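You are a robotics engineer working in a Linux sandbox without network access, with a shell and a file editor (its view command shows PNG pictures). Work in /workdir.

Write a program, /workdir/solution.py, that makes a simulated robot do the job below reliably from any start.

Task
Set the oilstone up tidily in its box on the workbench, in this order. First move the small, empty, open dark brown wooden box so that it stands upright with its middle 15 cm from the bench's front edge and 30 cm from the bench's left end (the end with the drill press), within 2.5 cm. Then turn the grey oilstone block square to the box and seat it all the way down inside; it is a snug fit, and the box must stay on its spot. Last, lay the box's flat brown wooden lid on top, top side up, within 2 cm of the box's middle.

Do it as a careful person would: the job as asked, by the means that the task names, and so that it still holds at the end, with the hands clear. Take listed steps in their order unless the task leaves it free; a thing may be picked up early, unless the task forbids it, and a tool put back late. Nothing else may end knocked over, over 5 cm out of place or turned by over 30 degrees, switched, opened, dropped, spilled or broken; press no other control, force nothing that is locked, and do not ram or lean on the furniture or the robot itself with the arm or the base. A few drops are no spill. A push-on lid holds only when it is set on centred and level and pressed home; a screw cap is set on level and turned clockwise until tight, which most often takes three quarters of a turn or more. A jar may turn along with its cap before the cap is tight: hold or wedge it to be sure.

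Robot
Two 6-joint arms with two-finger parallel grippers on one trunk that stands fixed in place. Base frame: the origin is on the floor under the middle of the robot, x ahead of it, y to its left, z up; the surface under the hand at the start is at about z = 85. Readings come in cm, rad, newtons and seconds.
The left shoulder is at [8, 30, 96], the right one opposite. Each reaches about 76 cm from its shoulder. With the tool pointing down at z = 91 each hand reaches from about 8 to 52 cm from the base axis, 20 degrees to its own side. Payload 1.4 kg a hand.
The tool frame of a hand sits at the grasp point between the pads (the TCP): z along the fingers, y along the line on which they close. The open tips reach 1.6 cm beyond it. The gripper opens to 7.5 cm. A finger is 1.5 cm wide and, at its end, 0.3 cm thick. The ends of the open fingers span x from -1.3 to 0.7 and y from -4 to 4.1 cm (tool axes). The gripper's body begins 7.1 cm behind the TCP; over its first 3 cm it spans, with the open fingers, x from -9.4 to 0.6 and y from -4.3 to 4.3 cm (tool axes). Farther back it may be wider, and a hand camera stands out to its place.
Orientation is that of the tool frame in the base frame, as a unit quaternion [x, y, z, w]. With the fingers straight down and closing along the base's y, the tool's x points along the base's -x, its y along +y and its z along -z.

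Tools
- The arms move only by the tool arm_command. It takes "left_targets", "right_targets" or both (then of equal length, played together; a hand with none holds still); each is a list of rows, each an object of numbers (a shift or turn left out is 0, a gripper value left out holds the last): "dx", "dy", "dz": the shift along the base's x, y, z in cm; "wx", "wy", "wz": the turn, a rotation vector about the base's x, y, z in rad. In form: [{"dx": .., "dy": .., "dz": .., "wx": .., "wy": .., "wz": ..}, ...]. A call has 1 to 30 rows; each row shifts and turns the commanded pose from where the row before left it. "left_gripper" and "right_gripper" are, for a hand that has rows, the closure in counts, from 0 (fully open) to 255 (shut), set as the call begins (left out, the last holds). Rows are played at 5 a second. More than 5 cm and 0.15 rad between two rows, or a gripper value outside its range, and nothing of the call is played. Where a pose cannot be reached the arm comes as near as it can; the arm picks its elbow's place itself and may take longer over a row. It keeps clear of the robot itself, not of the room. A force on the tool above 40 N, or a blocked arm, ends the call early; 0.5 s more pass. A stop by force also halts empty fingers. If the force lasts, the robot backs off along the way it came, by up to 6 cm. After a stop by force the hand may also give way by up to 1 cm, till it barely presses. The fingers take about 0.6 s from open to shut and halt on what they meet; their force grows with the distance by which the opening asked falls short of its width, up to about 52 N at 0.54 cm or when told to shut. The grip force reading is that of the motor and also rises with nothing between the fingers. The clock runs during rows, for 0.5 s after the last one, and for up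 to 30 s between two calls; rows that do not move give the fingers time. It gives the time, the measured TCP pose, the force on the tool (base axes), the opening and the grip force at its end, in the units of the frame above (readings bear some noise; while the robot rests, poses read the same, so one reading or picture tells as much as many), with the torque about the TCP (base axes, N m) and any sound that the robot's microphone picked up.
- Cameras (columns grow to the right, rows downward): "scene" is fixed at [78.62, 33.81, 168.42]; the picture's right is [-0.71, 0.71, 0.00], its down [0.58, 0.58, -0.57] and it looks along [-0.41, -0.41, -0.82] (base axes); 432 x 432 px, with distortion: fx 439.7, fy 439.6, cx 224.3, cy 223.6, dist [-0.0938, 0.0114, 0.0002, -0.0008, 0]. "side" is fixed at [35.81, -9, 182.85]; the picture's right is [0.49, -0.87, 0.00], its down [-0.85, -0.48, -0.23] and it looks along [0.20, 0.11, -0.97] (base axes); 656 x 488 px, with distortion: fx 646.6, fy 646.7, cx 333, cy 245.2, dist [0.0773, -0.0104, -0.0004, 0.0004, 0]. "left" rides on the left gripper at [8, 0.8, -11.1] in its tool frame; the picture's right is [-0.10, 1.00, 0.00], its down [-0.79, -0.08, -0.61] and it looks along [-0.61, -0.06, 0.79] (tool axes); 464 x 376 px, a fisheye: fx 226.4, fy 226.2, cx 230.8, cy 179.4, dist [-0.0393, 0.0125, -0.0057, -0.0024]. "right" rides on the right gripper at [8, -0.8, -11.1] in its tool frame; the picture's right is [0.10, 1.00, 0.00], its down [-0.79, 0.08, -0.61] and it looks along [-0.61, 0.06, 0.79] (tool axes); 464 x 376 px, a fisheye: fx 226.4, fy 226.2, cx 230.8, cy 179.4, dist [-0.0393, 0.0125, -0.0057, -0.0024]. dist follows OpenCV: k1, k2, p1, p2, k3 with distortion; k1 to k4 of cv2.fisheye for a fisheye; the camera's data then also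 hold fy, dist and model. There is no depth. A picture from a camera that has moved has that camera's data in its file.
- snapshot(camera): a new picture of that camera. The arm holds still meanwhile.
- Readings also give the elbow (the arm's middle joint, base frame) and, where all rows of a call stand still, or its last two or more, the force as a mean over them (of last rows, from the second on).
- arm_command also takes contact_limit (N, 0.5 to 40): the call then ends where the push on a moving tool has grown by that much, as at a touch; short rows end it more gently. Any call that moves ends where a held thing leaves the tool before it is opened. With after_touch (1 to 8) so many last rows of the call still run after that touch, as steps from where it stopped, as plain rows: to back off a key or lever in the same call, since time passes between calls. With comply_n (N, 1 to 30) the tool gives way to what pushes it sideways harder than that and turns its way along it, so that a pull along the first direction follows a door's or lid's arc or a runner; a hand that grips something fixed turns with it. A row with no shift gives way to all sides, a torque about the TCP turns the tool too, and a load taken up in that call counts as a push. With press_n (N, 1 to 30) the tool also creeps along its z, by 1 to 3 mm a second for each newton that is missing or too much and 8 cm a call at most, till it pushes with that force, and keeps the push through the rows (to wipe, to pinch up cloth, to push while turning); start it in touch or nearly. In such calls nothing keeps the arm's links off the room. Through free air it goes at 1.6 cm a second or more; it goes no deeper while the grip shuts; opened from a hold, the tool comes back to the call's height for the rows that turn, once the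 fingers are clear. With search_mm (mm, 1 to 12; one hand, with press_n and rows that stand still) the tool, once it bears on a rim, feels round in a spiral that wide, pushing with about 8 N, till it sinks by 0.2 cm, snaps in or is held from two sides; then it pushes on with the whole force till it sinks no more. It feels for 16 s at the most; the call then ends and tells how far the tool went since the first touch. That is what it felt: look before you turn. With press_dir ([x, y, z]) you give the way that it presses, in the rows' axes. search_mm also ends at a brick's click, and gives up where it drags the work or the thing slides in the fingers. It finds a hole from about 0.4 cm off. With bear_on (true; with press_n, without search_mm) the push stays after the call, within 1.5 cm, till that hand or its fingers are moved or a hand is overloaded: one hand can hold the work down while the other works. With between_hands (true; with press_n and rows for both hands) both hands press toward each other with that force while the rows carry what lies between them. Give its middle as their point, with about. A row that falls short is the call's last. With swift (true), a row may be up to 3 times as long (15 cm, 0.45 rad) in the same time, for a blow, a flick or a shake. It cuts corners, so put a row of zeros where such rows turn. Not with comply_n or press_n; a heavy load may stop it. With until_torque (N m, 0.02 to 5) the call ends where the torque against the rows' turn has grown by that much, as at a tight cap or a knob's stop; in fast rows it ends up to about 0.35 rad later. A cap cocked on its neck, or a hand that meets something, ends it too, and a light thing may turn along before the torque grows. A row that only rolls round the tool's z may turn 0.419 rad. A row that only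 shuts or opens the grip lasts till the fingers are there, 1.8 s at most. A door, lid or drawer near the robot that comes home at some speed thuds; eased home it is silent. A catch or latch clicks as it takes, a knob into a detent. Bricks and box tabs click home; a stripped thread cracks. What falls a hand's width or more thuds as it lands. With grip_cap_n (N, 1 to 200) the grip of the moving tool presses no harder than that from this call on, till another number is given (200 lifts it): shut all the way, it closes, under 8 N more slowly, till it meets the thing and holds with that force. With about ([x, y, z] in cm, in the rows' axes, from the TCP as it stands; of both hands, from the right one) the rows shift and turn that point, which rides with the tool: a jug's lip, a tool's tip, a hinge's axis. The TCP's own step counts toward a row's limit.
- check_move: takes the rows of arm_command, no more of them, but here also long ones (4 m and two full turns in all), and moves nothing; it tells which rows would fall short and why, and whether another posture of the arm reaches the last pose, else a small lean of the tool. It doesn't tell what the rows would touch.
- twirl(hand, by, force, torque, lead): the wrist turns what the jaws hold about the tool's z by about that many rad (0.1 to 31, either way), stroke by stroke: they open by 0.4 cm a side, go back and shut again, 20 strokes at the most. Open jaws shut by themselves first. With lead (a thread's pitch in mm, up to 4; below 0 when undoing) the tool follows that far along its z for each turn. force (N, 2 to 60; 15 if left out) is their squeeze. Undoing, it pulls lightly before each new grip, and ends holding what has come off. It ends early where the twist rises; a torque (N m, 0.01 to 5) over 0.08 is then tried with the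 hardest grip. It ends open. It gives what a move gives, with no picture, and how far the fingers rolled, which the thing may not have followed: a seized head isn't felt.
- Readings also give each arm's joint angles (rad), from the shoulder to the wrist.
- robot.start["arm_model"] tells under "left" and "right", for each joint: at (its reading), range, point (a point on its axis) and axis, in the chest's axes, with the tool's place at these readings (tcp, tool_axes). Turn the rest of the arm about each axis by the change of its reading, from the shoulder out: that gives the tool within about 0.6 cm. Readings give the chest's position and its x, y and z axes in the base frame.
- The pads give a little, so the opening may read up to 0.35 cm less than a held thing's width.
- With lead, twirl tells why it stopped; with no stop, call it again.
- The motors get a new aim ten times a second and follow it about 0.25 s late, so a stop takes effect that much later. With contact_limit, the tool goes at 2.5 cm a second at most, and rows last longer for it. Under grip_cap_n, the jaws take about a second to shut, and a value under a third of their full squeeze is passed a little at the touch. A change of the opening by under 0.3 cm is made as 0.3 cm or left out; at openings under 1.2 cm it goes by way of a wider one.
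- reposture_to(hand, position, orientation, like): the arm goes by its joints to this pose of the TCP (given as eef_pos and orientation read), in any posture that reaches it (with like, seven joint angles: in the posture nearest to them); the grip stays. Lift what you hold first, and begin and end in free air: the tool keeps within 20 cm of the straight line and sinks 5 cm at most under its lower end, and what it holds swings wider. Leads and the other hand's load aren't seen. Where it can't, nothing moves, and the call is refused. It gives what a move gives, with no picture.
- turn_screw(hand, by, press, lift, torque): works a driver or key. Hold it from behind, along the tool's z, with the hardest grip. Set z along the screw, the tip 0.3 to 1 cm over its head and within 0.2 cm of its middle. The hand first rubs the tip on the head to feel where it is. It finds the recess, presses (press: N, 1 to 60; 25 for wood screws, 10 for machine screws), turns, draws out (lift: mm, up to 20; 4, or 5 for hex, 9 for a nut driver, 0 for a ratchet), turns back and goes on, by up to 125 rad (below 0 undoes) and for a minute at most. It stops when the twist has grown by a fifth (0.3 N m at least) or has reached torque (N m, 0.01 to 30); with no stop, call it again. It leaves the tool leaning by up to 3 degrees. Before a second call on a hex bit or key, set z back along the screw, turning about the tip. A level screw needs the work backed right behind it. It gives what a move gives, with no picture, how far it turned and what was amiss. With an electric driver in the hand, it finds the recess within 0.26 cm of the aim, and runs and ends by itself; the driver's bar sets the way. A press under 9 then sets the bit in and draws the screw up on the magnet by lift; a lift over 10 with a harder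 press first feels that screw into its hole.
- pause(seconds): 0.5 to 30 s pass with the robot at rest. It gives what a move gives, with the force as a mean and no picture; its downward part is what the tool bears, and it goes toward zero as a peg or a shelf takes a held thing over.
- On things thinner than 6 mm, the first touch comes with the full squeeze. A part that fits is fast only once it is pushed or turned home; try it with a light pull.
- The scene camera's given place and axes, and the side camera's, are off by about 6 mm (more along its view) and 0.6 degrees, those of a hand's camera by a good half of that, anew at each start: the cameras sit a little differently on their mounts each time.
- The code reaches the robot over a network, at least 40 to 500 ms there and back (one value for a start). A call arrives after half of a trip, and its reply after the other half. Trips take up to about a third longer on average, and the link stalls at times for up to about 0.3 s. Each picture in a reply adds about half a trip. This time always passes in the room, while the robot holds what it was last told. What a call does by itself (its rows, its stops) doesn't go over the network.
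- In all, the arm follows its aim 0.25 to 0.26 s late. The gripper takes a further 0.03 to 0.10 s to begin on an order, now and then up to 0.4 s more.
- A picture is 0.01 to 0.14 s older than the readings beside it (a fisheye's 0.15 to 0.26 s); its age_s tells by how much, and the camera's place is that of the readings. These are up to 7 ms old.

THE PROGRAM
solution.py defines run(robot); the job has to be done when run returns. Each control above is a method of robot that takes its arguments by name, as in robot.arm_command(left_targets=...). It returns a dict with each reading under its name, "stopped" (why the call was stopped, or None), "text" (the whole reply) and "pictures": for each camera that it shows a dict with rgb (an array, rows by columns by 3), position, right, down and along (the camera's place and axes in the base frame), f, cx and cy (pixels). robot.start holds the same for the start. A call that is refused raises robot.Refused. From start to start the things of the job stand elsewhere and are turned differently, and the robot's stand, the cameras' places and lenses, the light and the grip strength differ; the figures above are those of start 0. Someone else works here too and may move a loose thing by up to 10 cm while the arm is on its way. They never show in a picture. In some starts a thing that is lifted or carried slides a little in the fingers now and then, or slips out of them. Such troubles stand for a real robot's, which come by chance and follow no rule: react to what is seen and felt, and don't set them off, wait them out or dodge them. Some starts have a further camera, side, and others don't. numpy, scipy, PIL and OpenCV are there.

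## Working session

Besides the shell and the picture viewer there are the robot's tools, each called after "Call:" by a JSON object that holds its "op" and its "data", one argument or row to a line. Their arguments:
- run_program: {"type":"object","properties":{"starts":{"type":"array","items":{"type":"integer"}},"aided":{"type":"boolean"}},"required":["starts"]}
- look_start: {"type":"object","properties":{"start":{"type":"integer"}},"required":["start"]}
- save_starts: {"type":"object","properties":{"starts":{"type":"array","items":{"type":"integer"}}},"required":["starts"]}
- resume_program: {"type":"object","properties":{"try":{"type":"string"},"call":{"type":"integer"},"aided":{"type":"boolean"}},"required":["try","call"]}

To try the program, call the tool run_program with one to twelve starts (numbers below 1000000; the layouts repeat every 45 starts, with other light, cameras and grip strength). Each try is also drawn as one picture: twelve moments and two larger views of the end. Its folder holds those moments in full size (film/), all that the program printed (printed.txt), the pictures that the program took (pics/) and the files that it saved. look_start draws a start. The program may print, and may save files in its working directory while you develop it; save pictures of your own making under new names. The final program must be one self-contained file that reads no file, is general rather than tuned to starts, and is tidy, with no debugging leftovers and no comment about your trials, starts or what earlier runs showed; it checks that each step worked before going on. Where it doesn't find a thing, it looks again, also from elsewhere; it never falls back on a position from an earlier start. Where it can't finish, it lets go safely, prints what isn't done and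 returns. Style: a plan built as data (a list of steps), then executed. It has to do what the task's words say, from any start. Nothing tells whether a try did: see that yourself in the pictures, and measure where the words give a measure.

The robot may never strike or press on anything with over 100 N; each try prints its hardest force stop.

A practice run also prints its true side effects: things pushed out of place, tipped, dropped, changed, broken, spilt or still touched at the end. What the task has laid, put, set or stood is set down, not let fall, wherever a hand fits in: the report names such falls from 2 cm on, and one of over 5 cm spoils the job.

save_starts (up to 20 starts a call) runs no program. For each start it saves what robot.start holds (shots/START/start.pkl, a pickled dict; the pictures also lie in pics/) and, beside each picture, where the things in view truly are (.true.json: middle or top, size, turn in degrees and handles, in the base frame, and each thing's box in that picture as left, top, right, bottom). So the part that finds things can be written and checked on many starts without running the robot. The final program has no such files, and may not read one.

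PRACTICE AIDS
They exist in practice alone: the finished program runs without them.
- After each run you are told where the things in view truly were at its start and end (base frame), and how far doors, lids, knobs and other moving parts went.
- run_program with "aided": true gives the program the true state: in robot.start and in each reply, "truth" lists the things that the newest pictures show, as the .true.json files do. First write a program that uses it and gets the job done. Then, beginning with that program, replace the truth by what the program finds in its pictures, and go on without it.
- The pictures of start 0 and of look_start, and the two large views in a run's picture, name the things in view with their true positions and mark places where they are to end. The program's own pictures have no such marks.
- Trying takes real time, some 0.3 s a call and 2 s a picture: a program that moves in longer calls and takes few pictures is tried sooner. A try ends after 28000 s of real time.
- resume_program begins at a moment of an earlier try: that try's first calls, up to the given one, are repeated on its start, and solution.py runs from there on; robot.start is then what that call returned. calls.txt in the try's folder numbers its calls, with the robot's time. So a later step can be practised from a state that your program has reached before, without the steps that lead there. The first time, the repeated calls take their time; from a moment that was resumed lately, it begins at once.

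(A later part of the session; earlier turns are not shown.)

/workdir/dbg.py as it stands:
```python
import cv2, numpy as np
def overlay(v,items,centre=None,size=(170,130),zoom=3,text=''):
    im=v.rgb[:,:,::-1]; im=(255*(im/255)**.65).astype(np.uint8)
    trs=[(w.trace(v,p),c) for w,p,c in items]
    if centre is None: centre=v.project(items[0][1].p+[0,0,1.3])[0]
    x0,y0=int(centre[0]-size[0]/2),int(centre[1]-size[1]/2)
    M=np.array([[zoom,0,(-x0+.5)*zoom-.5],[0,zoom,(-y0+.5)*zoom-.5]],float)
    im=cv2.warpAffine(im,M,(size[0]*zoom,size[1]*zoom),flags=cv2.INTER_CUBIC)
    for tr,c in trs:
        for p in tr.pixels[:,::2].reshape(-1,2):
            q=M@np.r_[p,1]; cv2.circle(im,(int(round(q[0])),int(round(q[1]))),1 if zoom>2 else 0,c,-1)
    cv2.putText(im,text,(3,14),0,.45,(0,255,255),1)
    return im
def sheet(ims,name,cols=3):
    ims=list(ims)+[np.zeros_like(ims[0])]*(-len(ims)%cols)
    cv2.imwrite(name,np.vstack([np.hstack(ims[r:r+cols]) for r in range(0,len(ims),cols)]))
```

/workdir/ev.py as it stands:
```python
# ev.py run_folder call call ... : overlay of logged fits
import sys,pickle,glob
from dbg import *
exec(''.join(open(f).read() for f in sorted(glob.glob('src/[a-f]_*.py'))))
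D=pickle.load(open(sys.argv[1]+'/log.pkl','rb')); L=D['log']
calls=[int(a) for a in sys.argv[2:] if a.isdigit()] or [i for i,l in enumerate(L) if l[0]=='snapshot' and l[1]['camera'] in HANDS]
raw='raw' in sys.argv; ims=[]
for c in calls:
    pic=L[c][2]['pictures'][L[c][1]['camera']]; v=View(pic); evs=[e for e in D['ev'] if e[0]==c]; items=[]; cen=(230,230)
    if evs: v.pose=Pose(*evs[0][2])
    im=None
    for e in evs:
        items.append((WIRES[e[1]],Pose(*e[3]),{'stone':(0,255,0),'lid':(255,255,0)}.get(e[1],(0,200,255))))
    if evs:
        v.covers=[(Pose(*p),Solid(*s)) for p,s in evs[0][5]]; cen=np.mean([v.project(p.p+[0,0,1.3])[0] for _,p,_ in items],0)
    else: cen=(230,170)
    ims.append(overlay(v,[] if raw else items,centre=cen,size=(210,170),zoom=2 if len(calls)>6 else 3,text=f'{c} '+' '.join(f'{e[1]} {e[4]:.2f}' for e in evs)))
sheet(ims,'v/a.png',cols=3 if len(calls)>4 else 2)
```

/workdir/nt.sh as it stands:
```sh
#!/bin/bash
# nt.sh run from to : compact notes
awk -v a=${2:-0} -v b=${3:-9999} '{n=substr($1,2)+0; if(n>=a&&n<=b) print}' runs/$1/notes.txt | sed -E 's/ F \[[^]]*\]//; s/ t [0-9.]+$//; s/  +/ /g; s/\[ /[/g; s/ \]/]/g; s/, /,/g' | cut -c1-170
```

```bash
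cd /workdir && grep -nE "FAULT" runs/023_start13/notes.txt; grep -vE "cmd|miss|REPORT" runs/023_start13/notes.txt | sed -n '/FAULT/,$p' | sed -E 's/  +/ /g' | cut -c1-190 | head -50
```

```text
105:[59] FAULT drop stone [ 0.5  -0.63  3.42] y0.3 l13.2
[59] FAULT drop stone [ 0.5 -0.63 3.42] y0.3 l13.2
[60] SETBACK the stone has left the fingers
[67] snap left box:[60.1, 8.4, 86.3],-21,t0 stone:[60.2, 8.2, 88.9],164,t32 lid:[62.4, -16.2, 85.5],177,t0
[67] SEATED stone False whole 0.54 part 0.24 [-0.04 -0.23 1.29] y-0.7 l1.9 tint [-0.79 -0.4 -0.13]
[67] SIGHT left walls sc 0.77 d [-0.16 0.31 -0.36] rot [2.8 6.1 0.3] off [-0.41 1.38 -0.42] slant [-2.8 -3.6 -0. ]
[69] snap left box:[60.1, 8.4, 86.3],-21,t0 stone:[60.2, 8.2, 88.9],164,t32 lid:[62.4, -16.2, 85.5],177,t0
[69] SEATED stone False whole 0.57 part 0.31 [ 0.08 -0.1 0.53] y-1.5 l1.7 tint [-0.72 -0.46 -0.16]
[69] SIGHT left walls sc 0.70 d [-0.25 -0.15 0.08] rot [ 0.2 0.3 -0.5] off [-0.21 1.56 -0.52] slant [-2.9 -3.9 -0. ]
[71] snap left box:[60.1, 8.4, 86.3],-21,t0 stone:[60.2, 8.2, 88.9],164,t32 lid:[62.4, -16.2, 85.5],177,t0
[71] SIGHT left walls sc 0.60 d [ 0.35 -0.02 -0.15] rot [ 0.4 1.3 -1.1] off [-0.81 1.65 -0.49] slant [-3.3 -5.2 -0.1]
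[71] NEAR stone [60.27 9.65 88. ] y161.4 l26.2 mid [60.46 9.11 89.16] ok False cpu 8.1
[71] PICK stone left cost 12.7 tilt 38 twist 0 slack 1.8 -> twist 5 slack 19.6 [52.03 15.05 85. ] y157.5 l0.0
[73] SETBACK the left hand does not get where it should
[75] snap left box:[60.1, 8.4, 86.3],-21,t0 stone:[60.2, 8.2, 88.9],164,t32 lid:[62.4, -16.2, 85.5],177,t0
[75] SEATED stone False whole 0.50 part 0.31 [-0.09 -0.22 1.5 ] y-0.4 l1.8 tint [-0.79 -0.41 -0.14]
[75] SIGHT left walls sc 0.78 d [-0.15 0.14 -0.12] rot [-0.8 0. -0.7] off [-0.66 1.38 -0.36] slant [-2.5 -5.2 -0.1]
[77] snap left box:[60.1, 8.4, 86.3],-21,t0 stone:[60.2, 8.2, 88.9],164,t32 lid:[62.4, -16.2, 85.5],177,t0
[77] SEATED stone False whole 0.55 part 0.32 [ 0.11 -0.17 0.41] y-1.8 l2.3 tint [-0.61 -0.48 -0.17]
[77] SIGHT left walls sc 0.72 d [-0.01 -0.17 0.21] rot [ 0.7 -0.4 -0.7] off [-0.57 1.66 -0.55] slant [-3.2 -4.8 -0.1]
[79] snap left box:[60.1, 8.4, 86.3],-21,t0 stone:[60.2, 8.2, 88.9],164,t32 lid:[62.4, -16.2, 85.5],177,t0
[79] SIGHT left walls sc 0.60 d [ 0.07 0.1 -0.02] rot [-0.2 0.2 -1.4] off [-0.68 1.53 -0.53] slant [-3. -5. -0.1]
[79] NEAR stone [60.26 9.65 87.99] y160.8 l26.7 mid [60.46 9.1 89.15] ok False cpu 7.9
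[79] PICK stone left cost 15.6 tilt 38 twist 1 slack 1.7 -> twist 5 slack 19.6 [52.03 15.05 85. ] y157.5 l0.0
[81] snap left box:[60.1, 8.4, 86.3],-21,t0 stone:[60.2, 8.2, 88.9],164,t32 lid:[62.4, -16.2, 85.5],177,t0
[81] SIGHT left stone sc 0.68 d [ 0.14 -0.31 0.45] rot [ 0.1 0.1 -0.6] off [-0.8 1.87 -0.97] slant [-3.2 -4.9 0. ]
[83] SETBACK the left hand does not get where it should
[86] snap left box:[60.1, 8.4, 86.3],-21,t0 stone:[60.2, 8.2, 88.9],164,t32 lid:[62.4, -16.2, 85.5],177,t0
[86] SEATED stone False whole 0.52 part 0.30 [-0.08 -0.17 1.5 ] y0.1 l3.7 tint [-0.73 -0.42 -0.14]
[86] SIGHT left walls sc 0.81 d [-0.2 0.21 -0.51] rot [-0. 0.4 -0.4] off [-0.66 1.65 -0.49] slant [-3.1 -5.2 0. ]
[89] snap left box:[60.1, 8.4, 86.3],-21,t0 stone:[60.2, 8.2, 88.9],164,t32 lid:[62.4, -16.2, 85.5],177,t0
[89] SEATED stone False whole 0.58 part 0.29 [ 0.08 -0.11 0.54] y-1.1 l1.9 tint [-0.66 -0.47 -0.16]
[89] SIGHT left walls sc 0.72 d [0.04 0.34 0.24] rot [-0.1 -0.7 -0.5] off [-0.59 1.28 -0.66] slant [-3. -4.6 0. ]
[91] snap left box:[60.1, 8.4, 86.3],-21,t0 stone:[60.2, 8.2, 88.9],164,t32 lid:[62.4, -16.2, 85.5],177,t0
[91] SIGHT left walls sc 0.61 d [ 0.13 -0.31 -0.18] rot [ 0.5 1.1 -0.9] off [-0.92 1.7 -0.6 ] slant [-3.5 -5.6 0. ]
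[91] NEAR stone [60.19 9.71 88.08] y160.8 l25.8 mid [60.37 9.17 89.25] ok False cpu 9.8
[91] PICK stone left cost 18.7 tilt 38 twist 1 slack 2.1 -> twist 5 slack 19.6 [52.03 15.05 85. ] y157.5 l0.0
[93] SETBACK the left hand does not get where it should
[95] snap left box:[60.1, 8.4, 86.3],-21,t0 stone:[60.2, 8.2, 88.9],164,t32 lid:[62.4, -16.2, 85.5],177,t0
[95] SEATED stone False whole 0.52 part 0.23 [-0.07 -0.19 1.18] y-4.9 l2.7 tint [-0.73 -0.41 -0.15]
[95] SIGHT left walls sc 0.78 d [-0.19 0.13 -0.01] rot [-0.8 -0. -0.8] off [-0.72 1.43 -0.56] slant [-2.8 -5.6 0. ]
[97] snap left box:[60.1, 8.4, 86.3],-21,t0 stone:[60.2, 8.2, 88.9],164,t32 lid:[62.4, -16.2, 85.5],177,t0
[97] SEATED stone False whole 0.57 part 0.30 [ 0.11 -0.18 0.43] y-1.7 l2.2 tint [-0.56 -0.49 -0.17]
[97] SIGHT left walls sc 0.74 d [ 0. -0.11 -0.02] rot [ 0.5 -0.6 -0.4] off [-0.62 1.63 -0.49] slant [-3.2 -5. 0. ]
[99] snap left box:[60.1, 8.4, 86.3],-21,t0 stone:[60.2, 8.2, 88.9],164,t32 lid:[62.4, -16.2, 85.5],177,t0
[99] SIGHT left walls sc 0.61 d [0.12 0.08 0.02] rot [-0.1 -0.1 -1.2] off [-0.72 1.53 -0.5 ] slant [-3.1 -4.9 0. ]
[99] NEAR stone [60.31 9.62 87.97] y161.1 l26.4 mid [60.5 9.08 89.13] ok False cpu 10.1
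[99] PICK stone right cost 30.8 tilt 72 twist 40 slack 1.4 -> twist 5 slack 9.3 [58.45 -2.98 85. ] y112.5 l0.0
[102] snap right box:[60.1, 8.4, 86.3],-21,t0 stone:[60.2, 8.2, 88.9],164,t32 lid:[62.4, -16.2, 85.5],177,t0
[102] SIGHT right stone sc 0.62 d [ 0.57 -0.33 0.27] rot [2.5 0.4 2. ] off [-0.83 0.74 -0.09] slant [-2.2 -1.3 -0.2]
[106] snap right box:[60.1, 8.4, 86.3],-21,t0 stone:[60.2, 8.2, 88.9],164,t32 lid:[62.4, -16.2, 85.5],177,t0
```

```bash
cd /workdir && grep -vE "cmd|miss" runs/023_start18/notes.txt | sed -n '/FAULT/,$p' | sed -E 's/  +/ /g' | cut -c1-190 | head -40
```

```text
[56] FAULT drop stone [ 0.72 -0.6 3.84] y0.7 l11.9
[57] SETBACK the stone has left the fingers
[63] snap left box:[54.7, 3.9, 86.3],2,t0 stone:[54.0, 4.4, 89.0],-179,t0 lid:[56.6, -38.9, 85.5],-150,t0
[63] SEATED stone True whole 0.47 part 0.65 [0.03 0. 0.54] y1.3 l0.8 tint [-0.25 -0.59 -0.22]
[65] snap scene box:[54.7, 3.9, 86.3],2,t0 stone:[54.0, 4.4, 89.0],-179,t0 lid:[56.6, -38.9, 85.5],-150,t0
[65] REPORT scene front None corner None filled [52.6 6.9] -1 0.57; lid [53. 6.8] 91 0.48; filled [52.6 6.8] -1 0.57; lid [ 56.4 -39. ] 29 0.80;
[66] snap side box:[54.7, 3.9, 86.3],2,t0 stone:[54.0, 4.4, 89.0],-179,t0 lid:[56.6, -38.9, 85.5],-150,t0
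[66] REPORT side front None corner None filled [53.7 4. ] 2 0.65; lid [53.9 4. ] 1 0.62; lid [80.7 36. ] 180 0.54; lid [78.8 36. ] 180 0.54;
[66] SURVEY spot [54.67 3.41] lid: [ 56.91 -40.46 85. ] y29.3 l0.0 filled: [53.16 5.41 85. ] y-178.3 l0.0
[66] PICK filled left cost 1.2 tilt 30 twist 29 slack 5.4 -> twist 11 slack 4.3 [54.67 3.41 85. ] y140.0 l0.0
[68] snap left box:[54.7, 3.9, 86.3],2,t0 stone:[54.0, 4.4, 89.0],-179,t0 lid:[56.6, -38.9, 85.5],-150,t0
[68] SIGHT left filled sc 0.47 d [ 4.38 -1.91 0.68] rot [-1.2 -7.3 -1.7] off [0. 0. 0.] slant [0. 0. 0.]
[68] SETBACK the filled is not where it was
[70] snap scene box:[54.7, 3.9, 86.3],2,t0 stone:[54.0, 4.4, 89.0],-179,t0 lid:[56.6, -38.9, 85.5],-150,t0
[70] REPORT scene front None corner None filled [52.6 6.9] -0 0.46; lid [52.9 6.7] 91 0.48; filled [52.6 6.8] -1 0.46; lid [ 56.4 -39. ] 29 0.80;
[71] snap side box:[54.7, 3.9, 86.3],2,t0 stone:[54.0, 4.4, 89.0],-179,t0 lid:[56.6, -38.9, 85.5],-150,t0
[71] REPORT side front None corner None filled [53.7 4. ] 2 0.52; lid [53.9 4. ] 1 0.62; lid [78.8 36. ] 180 0.54;
[71] SURVEY spot [54.67 3.41] lid: [ 56.91 -40.46 85. ] y29.3 l0.0 filled: [53.16 5.41 85. ] y-178.4 l0.0
[71] PICK filled right cost 2.2 tilt 45 twist 36 slack 4.7 -> twist 5 slack 7.5 [54.67 3.41 85. ] y-150.0 l0.0
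[73] snap right box:[54.7, 3.9, 86.3],2,t0 stone:[54.0, 4.4, 89.0],-179,t0 lid:[56.6, -38.9, 85.5],-150,t0
[73] SIGHT right filled sc 0.56 d [ 1.68 -1.55 -0.57] rot [ 0.7 3.2 -0.8] off [0. 0. 0.] slant [0. 0. 0.]
[73] SETBACK the filled is not where it was
[75] snap scene box:[54.7, 3.9, 86.3],2,t0 stone:[54.0, 4.4, 89.0],-179,t0 lid:[56.6, -38.9, 85.5],-150,t0
[75] REPORT scene front None corner None filled [52.6 6.9] -1 0.37; lid [53. 6.7] 91 0.47; filled [52.6 6.8] -1 0.37; lid [ 56.4 -39. ] 29 0.80;
[76] snap side box:[54.7, 3.9, 86.3],2,t0 stone:[54.0, 4.4, 89.0],-179,t0 lid:[56.6, -38.9, 85.5],-150,t0
[76] REPORT side front None corner None filled [53.7 4. ] 2 0.41; lid [53.9 4. ] 1 0.61; lid [84.8 36. ] 0 0.48; lid [70. 0.5] 1 0.46; lid [80.5 35.8] 90 0.54;
[76] SURVEY spot [54.67 3.41] lid: [ 56.91 -40.46 85. ] y29.3 l0.0 filled: [53.17 5.41 85. ] y-178.3 l0.0
[76] PICK filled left cost 2.8 tilt 50 twist 30 slack 12.9 -> twist 11 slack 12.7 [54.67 3.41 85. ] y140.0 l0.0
[78] snap left box:[54.7, 3.9, 86.3],2,t0 stone:[54.0, 4.4, 89.0],-179,t0 lid:[56.6, -38.9, 85.5],-150,t0
[78] SIGHT left filled sc 0.60 d [ 2.07 -1.95 0.55] rot [-0.1 -2.7 0.5] off [-1.6 1.94 -0.25] slant [0.1 2.7 0. ]
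[80] snap left box:[54.7, 3.9, 86.3],2,t0 stone:[54.0, 4.4, 89.0],-179,t0 lid:[56.6, -38.9, 85.5],-150,t0
[80] SIGHT left filled sc 0.50 d [-0.44 0.36 0.42] rot [ 2.7 -0.5 8.3] off [-1.12 1.88 -0.63] slant [-2.7 3. -0.1]
[82] snap left box:[54.7, 3.9, 86.3],2,t0 stone:[54.0, 4.4, 89.0],-179,t0 lid:[56.6, -38.9, 85.5],-150,t0
[82] SIGHT left filled sc 0.45 d [ 0.34 -0.15 -0.17] rot [-0.9 0.7 -2.9] off [-1.12 1.88 -0.63] slant [-2.7 3. -0.1]
[82] SETBACK the filled is not where it was
[85] snap scene box:[54.7, 3.9, 86.3],2,t0 stone:[54.0, 4.4, 89.0],-179,t0 lid:[56.6, -38.9, 85.5],-150,t0
[85] REPORT scene front None corner None filled [52.6 6.9] -1 0.30; lid [53. 6.7] 91 0.48; filled [52.6 6.8] -1 0.29; lid [ 56.4 -39. ] 29 0.80;
[86] snap side box:[54.7, 3.9, 86.3],2,t0 stone:[54.0, 4.4, 89.0],-179,t0 lid:[56.6, -38.9, 85.5],-150,t0
[86] REPORT side front None corner None filled [53.7 4. ] 2 0.34; lid [53.9 4. ] 1 0.61; lid [84.8 36. ] -0 0.48; lid [70. 0.5] 1 0.46;
[86] SURVEY spot [54.67 3.41] lid: [ 56.92 -40.48 85. ] y29.3 l0.0 filled: [53.15 5.43 85. ] y-178.4 l0.0
```

```bash
cd /workdir && python3 ev.py runs/023_start13 67 69 71 81 && cp v/a.png v/b.png && python3 ev.py runs/023_start18 63 68 78 80; ./nt.sh 023_start13 71 84 | grep -E "cmd|miss"; grep -E "PICK|missed|not get" runs/023_start13/notes.txt | tail -26 | cut -c1-110
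```

```text
[72] cmd l [-2.53 -0.36 2.84] [21.2 -10.2 27.] -> [54.28,9.73,100.27] op 7.46 
[73] cmd l [-0.09 0.17 0.31] [-0.3 -0.4 -0.3] -> [54.31,9.86,100.37] op 7.46 
[74] cmd l [3.15 -0.79 -4.88] [-19.1 6.6 2.8] -> [57.55,8.76,95.27] op 7.46 
[74] miss [1.95 -0.52 0.22] [0.4 0.2 0.1]
[76] cmd l [-1.85 0.15 0.09] [2.3 -1.1 29.8] -> [56.18,8.97,96.2] op 7.46 
[76] miss [1.21 -0.73 -0.84] [0.4 1.3 -0.1]
[78] cmd l [0.36 1.32 -0.66] [-3.5 3.6 -60.] -> [56.81,10.32,95.78] op 7.46 
[78] miss [1.18 -0.57 -0.23] [0.7 -0.1 -0.3]
[80] cmd l [-2.37 -0.65 3.51] [21. -11.2 26.2] -> [54.61,9.63,99.93] op 7.46 
[80] miss [2.44 -1.04 -0.61] [-0.3 0.3 0.2]
[82] cmd l [1.46 -0.83 -4.21] [-0.1 0.5 -0.3] -> [56.08,8.96,96.19] op 7.46 
[83] cmd l [0.05 -0.04 0.34] [-0.2 -0.4 0.1] -> [56.24,8.75,95.6] op 7.46 
[84] cmd l [1.03 0.19 0.37] [-19.4 4.8 3.3] -> [57.6,8.9,97.7] op 7.46 
[6] PICK box left cost 6.6 tilt 50 twist 10 slack 2.5 -> twist 1 slack 10.1 [60.5   9.02 85.  ] y160.0 l0.0
[36] PICK stone left cost 5.6 tilt 45 twist 57 slack 11.3 -> twist 0 slack 2.8 [60.83  8.92 88.39] y159.5 l11.
[71] PICK stone left cost 12.7 tilt 38 twist 0 slack 1.8 -> twist 5 slack 19.6 [52.03 15.05 85.  ] y157.5 l0.0
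[73] SETBACK the left hand does not get where it should
[79] PICK stone left cost 15.6 tilt 38 twist 1 slack 1.7 -> twist 5 slack 19.6 [52.03 15.05 85.  ] y157.5 l0.0
[83] SETBACK the left hand does not get where it should
[91] PICK stone left cost 18.7 tilt 38 twist 1 slack 2.1 -> twist 5 slack 19.6 [52.03 15.05 85.  ] y157.5 l0.0
[93] SETBACK the left hand does not get where it should
[99] PICK stone right cost 30.8 tilt 72 twist 40 slack 1.4 -> twist 5 slack 9.3 [58.45 -2.98 85.  ] y112.5 l0.
[115] SETBACK the fingers have missed the stone
[127] PICK stone right cost 30.3 tilt 72 twist 40 slack 1.5 -> twist 5 slack 9.3 [58.45 -2.98 85.  ] y112.5 l0
[141] SETBACK the fingers have missed the stone
[152] PICK stone right cost 28.7 tilt 72 twist 39 slack 1.5 -> twist 5 slack 9.3 [58.45 -2.98 85.  ] y112.5 l0
[165] SETBACK the fingers have missed the stone
[177] PICK stone left cost 31.1 tilt 38 twist 1 slack 1.8 -> twist 5 slack 19.6 [52.03 15.05 85.  ] y-22.5 l0.
[179] SETBACK the left hand does not get where it should
[187] PICK stone right cost 32.5 tilt 72 twist 39 slack 1.6 -> twist 5 slack 9.3 [58.45 -2.98 85.  ] y112.5 l0
[200] SETBACK the fingers have missed the stone
[212] PICK stone left cost 48.6 tilt 44 twist 4 slack 3.0 -> twist 5 slack 21.4 [52.03 15.05 85.  ] y-112.5 l0
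[218] SETBACK the left hand does not get where it should
[220] SETBACK the left hand does not get where it should
[222] SETBACK the left hand does not get where it should
[224] SETBACK the left hand does not get where it should
[226] SETBACK the left hand does not get where it should
[228] SETBACK the left hand does not get where it should
```

View /workdir/v/b.png

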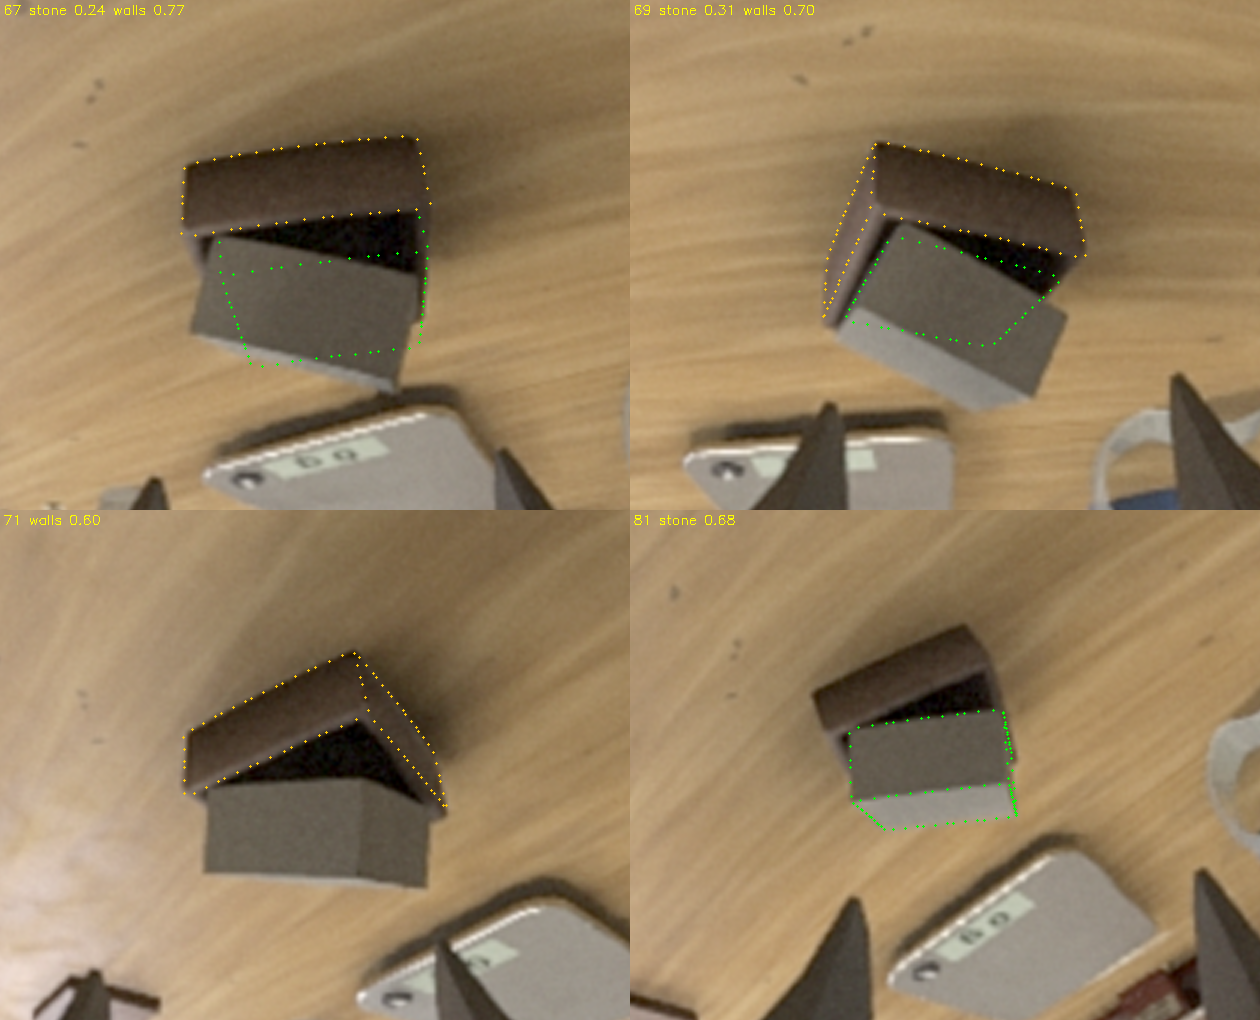

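View /workdir/v/a.png

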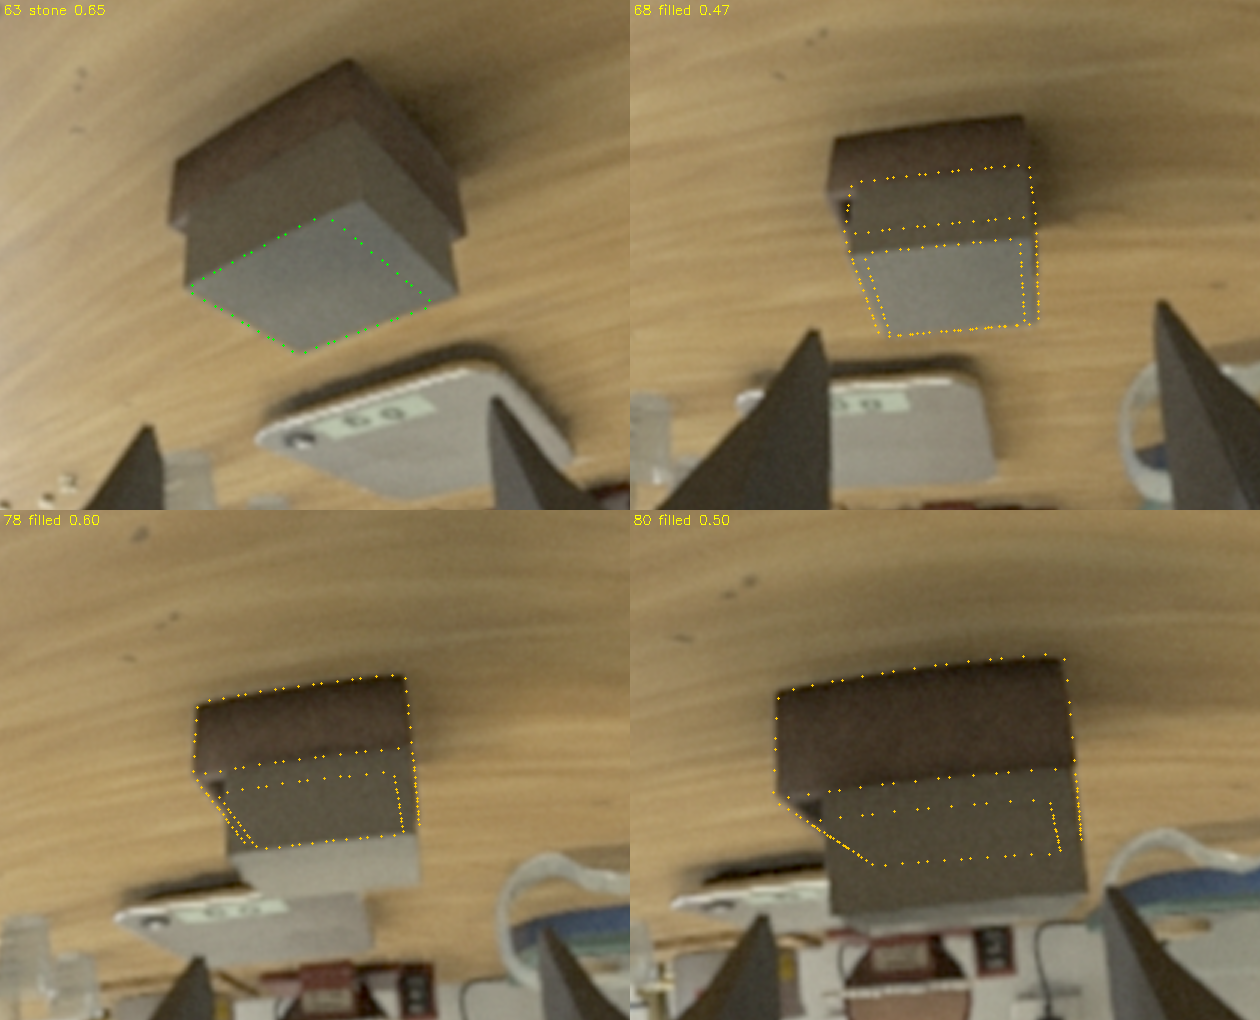

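```bash
cd /workdir && ./nt.sh 023_start13 99 116 | cut -c1-150; grep -h "SEATED" runs/01[12]_*/notes.txt runs/023_start1[0246]/notes.txt | awk '{print $3,$4,$6,$8}' | sort | awk '{k=$1" "$2; a[k]=a[k]" "$3"/"$4} END{for(k in a) print k,a[k]}'; for s in 10 12 14; do grep "SEATED lid" runs/023_start$s/notes.txt | cut -c1-100; done; python3 ev.py runs/023_start13 106 109 112 114
```

```text
[99] snap left box:[60.1,8.4,86.3],-21,t0 stone:[60.2,8.2,88.9],164,t32 lid:[62.4,-16.2,85.5],177,t0
[99] SIGHT left walls sc 0.61 d [0.12 0.08 0.02] rot [-0.1 -0.1 -1.2] off [-0.72 1.53 -0.5] slant [-3.1 -4.9 0.]
[99] NEAR stone [60.31 9.62 87.97] y161.1 l26.4 mid [60.5 9.08 89.13] ok False cpu 10.1
[99] PICK stone right cost 30.8 tilt 72 twist 40 slack 1.4 -> twist 5 slack 9.3 [58.45 -2.98 85.] y112.5 l0.0
[100] cmd l [-35.49 22.61 3.97] [14.2 27.1 49.] -> [21.5,33.23,100.28] op 7.46 
[100] miss [-0.5 -0.22 -0.28] [-1. 0.5 -0.2]
[101] cmd r [38.13 36.71 -1.71] [55.8 -48.7 54.3] -> [60.2,3.73,98.93] op 7.5 
[101] miss [-0.71 0.02 -0.14] [0.2 0.9 0.2]
[102] snap right box:[60.1,8.4,86.3],-21,t0 stone:[60.2,8.2,88.9],164,t32 lid:[62.4,-16.2,85.5],177,t0
[102] SIGHT right stone sc 0.62 d [0.57 -0.33 0.27] rot [2.5 0.4 2.] off [-0.83 0.74 -0.09] slant [-2.2 -1.3 -0.2]
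[103] cmd r [0.79 1.25 -4.04] [2.8 1.3 2.1] -> [60.81,4.83,94.21] op 7.5 
[104] cmd r [0.14 0.08 0.66] [0.4 -1.2 0.2] -> [61.19,5.05,96.02] op 7.5 
[105] cmd r [-0.24 -0.14 -1.15] [-0.9 1.6 -0.4] -> [60.83,4.85,94.54] op 7.5 
[105] miss [0.12 0.06 0.33] [0.3 -0.6 -0.2]
[106] snap right box:[60.1,8.4,86.3],-21,t0 stone:[60.2,8.2,88.9],164,t32 lid:[62.4,-16.2,85.5],177,t0
[106] SIGHT right stone sc 0.70 d [-0.37 0.51 -0.] rot [0.8 -0.2 -1.] off [-0.37 0.34 -0.01] slant [-3.1 -0.8 0.2]
[107] cmd r [-0.05 1.5 -1.52] [1.2 -0.8 -1.2] -> [60.64,6.46,92.64] op 7.5 
[108] cmd r [0.07 -0.17 0.35] [0.2 -0.8 -0.2] -> [60.74,6.06,92.42] op 7.5 
[109] cmd r [-0.03 0.23 0.57] [0.2 -0.1 0.2] -> [60.59,6.25,92.93] op 7.5 
[109] miss [0.12 0.04 0.06] [0.1 -0.1 0.3]
[110] snap right box:[60.1,8.4,86.3],-21,t0 stone:[60.2,8.2,88.9],164,t32 lid:[62.4,-16.2,85.5],177,t0
[110] SIGHT right stone sc 0.70 d [-0.1 0.05 0.23] rot [0.2 0.1 -0.7] off [-0.25 0.31 -0.22] slant [-3.4 -0.6 0.3]
[111] cmd r [0.28 1.13 -1.94] [0.4 0.1 -0.5] -> [61.03,7.33,91.94] op 7.5 
[112] cmd r [-0.19 -0.05 -0.93] [-0.3 1. -0.1] -> [61.3,7.32,92.03] op 7.5 
[113] cmd r [-0.46 -0.04 -1.02] [-1.1 1.2 0.7] -> [61.13,7.37,91.97] op 7.5 
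[114] cmd r [-0.29 -0.09 -0.96] [-1. 1.2 0.1] -> [60.95,7.5,91.75] op 7.5 
[114] miss [-0.11 -0.22 -0.74] [0. 1.6 -0.3]
[115] cmd r [0. 0. 0.] [0. 0. 0.] 255 -> [60.96,7.5,91.73] op 0.0 
[115] SETBACK the fingers have missed the stone
[116] cmd r [0.49 0.05 2.09] [1.2 -2.8 0.] -> [61.0,7.38,91.92] op 0.0 
stone True  0.64/0.85 0.67/0.82 0.68/0.72 0.71/0.67 0.71/0.79 0.73/0.63 0.73/0.76 0.74/0.76 0.74/0.79 0.75/0.78 0.76/0.77 0.76/0.84 0.78/0.73 0.79/0.78 0.80/0.72 0.80/0.79 0.82/0.63 0.82/0.78
stone False  0.50/0.56 0.52/0.49 0.55/0.58 0.60/0.55 0.64/0.36 0.64/0.37 0.66/0.33 0.67/0.29 0.69/0.68 0.70/0.45 0.70/0.46 0.77/0.59
lid True  0.52/0.69 0.56/0.59 0.59/0.68 0.60/0.62 0.60/0.75 0.61/0.63 0.61/0.72 0.65/0.67 0.65/0.68 0.66/0.65 0.68/0.62 0.69/0.62 0.69/0.71 0.69/0.73 0.70/0.70 0.73/0.71 0.76/0.76 0.79/0.64
lid False  0.52/0.63 0.59/0.67 0.63/0.67
[102] SEATED lid True whole 0.60 part 0.75 [ 0.22 -0.01  2.67] y-0.5 l3.8 tint [-0.62 -0.42 -0.07]
[96] SEATED lid True whole 0.56 part 0.59 [ 0.17 -0.02  2.75] y-0.0 l1.1 tint [-0.45 -0.48 -0.09]
[176] SEATED lid True whole 0.52 part 0.69 [ 0.16 -0.01  2.71] y-0.3 l2.4 tint [-0.45 -0.41 -0.07]Traceback (most recent call last):
  File "/workdir/ev.py", line 9, in <module>
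    pic=L[c][2]['pictures'][L[c][1]['camera']]; v=View(pic); evs=[e for e in D['ev'] if e[0]==c]; items=[]; cen=(230,230)
                            ~~~~~~~^^^^^^^^^^
KeyError: 'camera'
```

View /workdir/v/a.png

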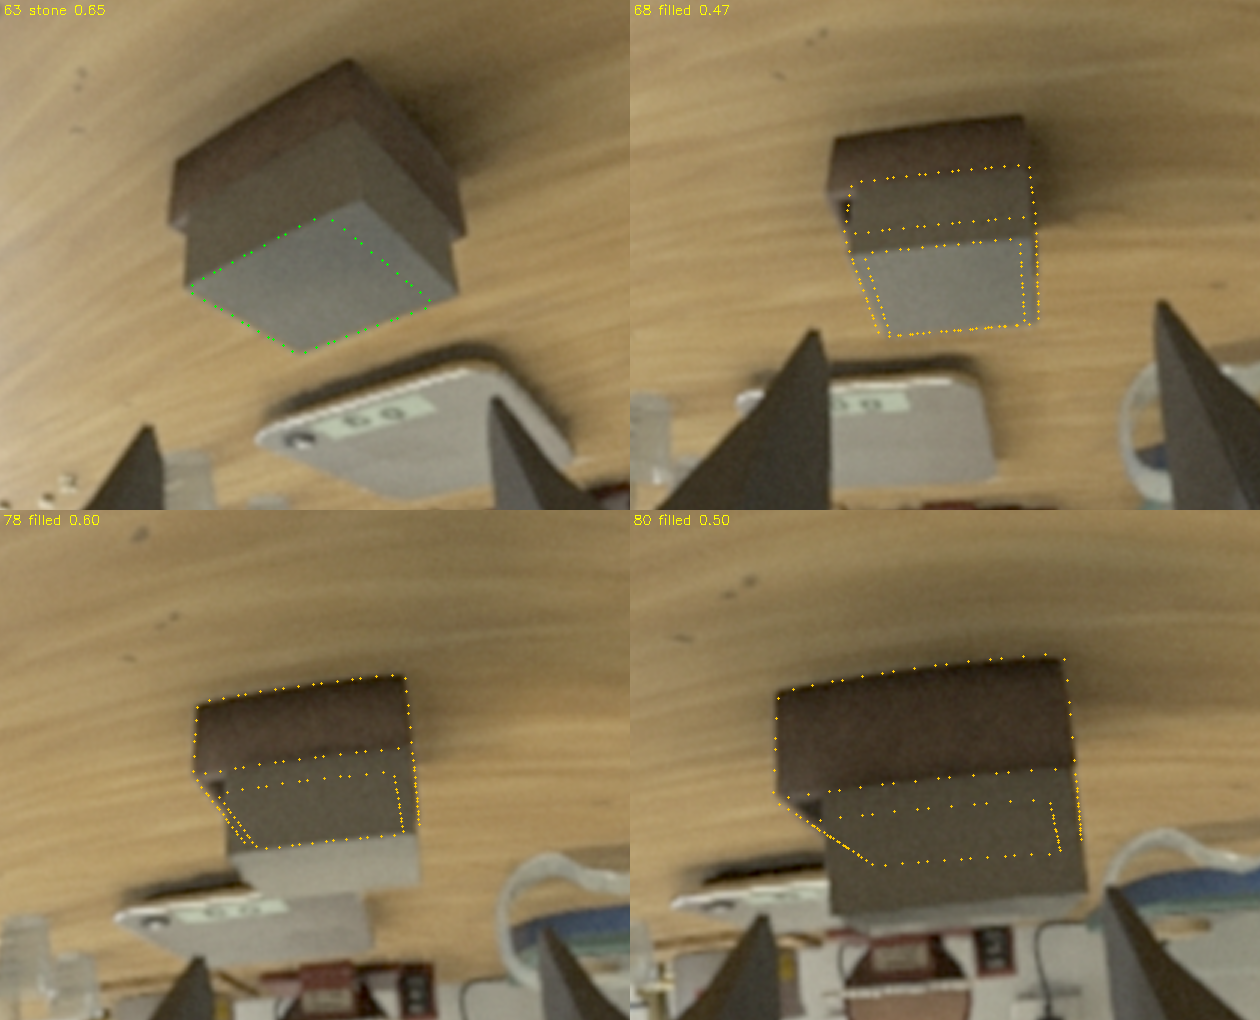

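```bash
cd /workdir && ls && wc -l src/*.py dev/*.py && cat build.sh && cat dev/fault.py
```

```text
build.sh
dbg.py
dev
edit.py
ev.py
kin.py
lt.sh
mock.py
nt.sh
pics
runs
shots
solution.py
src
start0
t1.py
t10.py
t11.py
t12.py
t13.py
t14.py
t15.py
t16.py
t17.py
t18.py
t19.py
t2.py
t20.py
t21.py
t22.py
t23.py
t24.py
t25.py
t26.py
t27.py
t28.py
t29.py
t3.py
t30.py
t4.py
t5.py
t6.py
t7.py
t8.py
t9.py
util.py
v
  100 src/a_head.py
   79 src/b_view.py
  229 src/c_fit.py
  103 src/d_map.py
  290 src/e_arm.py
  103 src/f_plan.py
  162 src/g_bench.py
  296 src/h_job.py
   19 dev/fault.py
  115 dev/z_dev.py
 1496 total
#!/bin/bash
# build.sh final | dev [run:call ...]
cd /workdir
cat src/[a-h]_*.py > solution.py
if [ "$1" = dev ]; then
  shift
  cat dev/z_dev.py dev/fault.py >> solution.py
  echo "RESUME = [(a.split(':')[0], int(a.split(':')[1])) for a in '$*'.split()]" >> solution.py
fi
python3 -c "import solution" && wc -l solution.py
FAULT = dict(drops={'stone': 1, 'lid': 1}, p=0.3, near=6.0, noside=0.5)
_pinit = Proxy.__init__
def _pi(s, robot, old=None, upto=0):
    _pinit(s, robot, old, upto)
    LAST['rng'] = np.random.default_rng(int(abs(sum(s.start['left_eef_pos']) * 1000 + sum(s.start['pictures']['scene']['position']) * 100)) + FAULT.get('seed', 0))
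    if LAST['rng'].random() < FAULT['noside']:
        s.start['pictures'].pop('side', None); print('(no side camera)')
Proxy.__init__ = _pi
hook(Job, '__init__', lambda r, job, robot: LAST.update(job=job))
def _drop(arm, *a, **k):
    job = LAST['job']
    if arm.held and FAULT['drops'].get(arm.held.kind) and job.check and distance(arm.load.xy, job.bench.box.xy) < FAULT['near'] and LAST['rng'].random() < FAULT['p']:
        kind = arm.held.kind; FAULT['drops'][kind] -= 1
        rel = job.bench.box.inverse() @ arm.load
        print('(dropped', kind, rel.p.round(1), ')'); note('FAULT drop', kind, ps(rel))
        arm.robot.arm_command(**{arm.hand + '_targets': [dict(dx=0, dy=0, dz=0, wx=0, wy=0, wz=0)] * 4, arm.hand + '_gripper': 0})
        arm.held, arm.opening = None, 0.0
        raise Setback(f"the {kind} has left the fingers")
hook(Arm, 'nudge', None, _drop)
```

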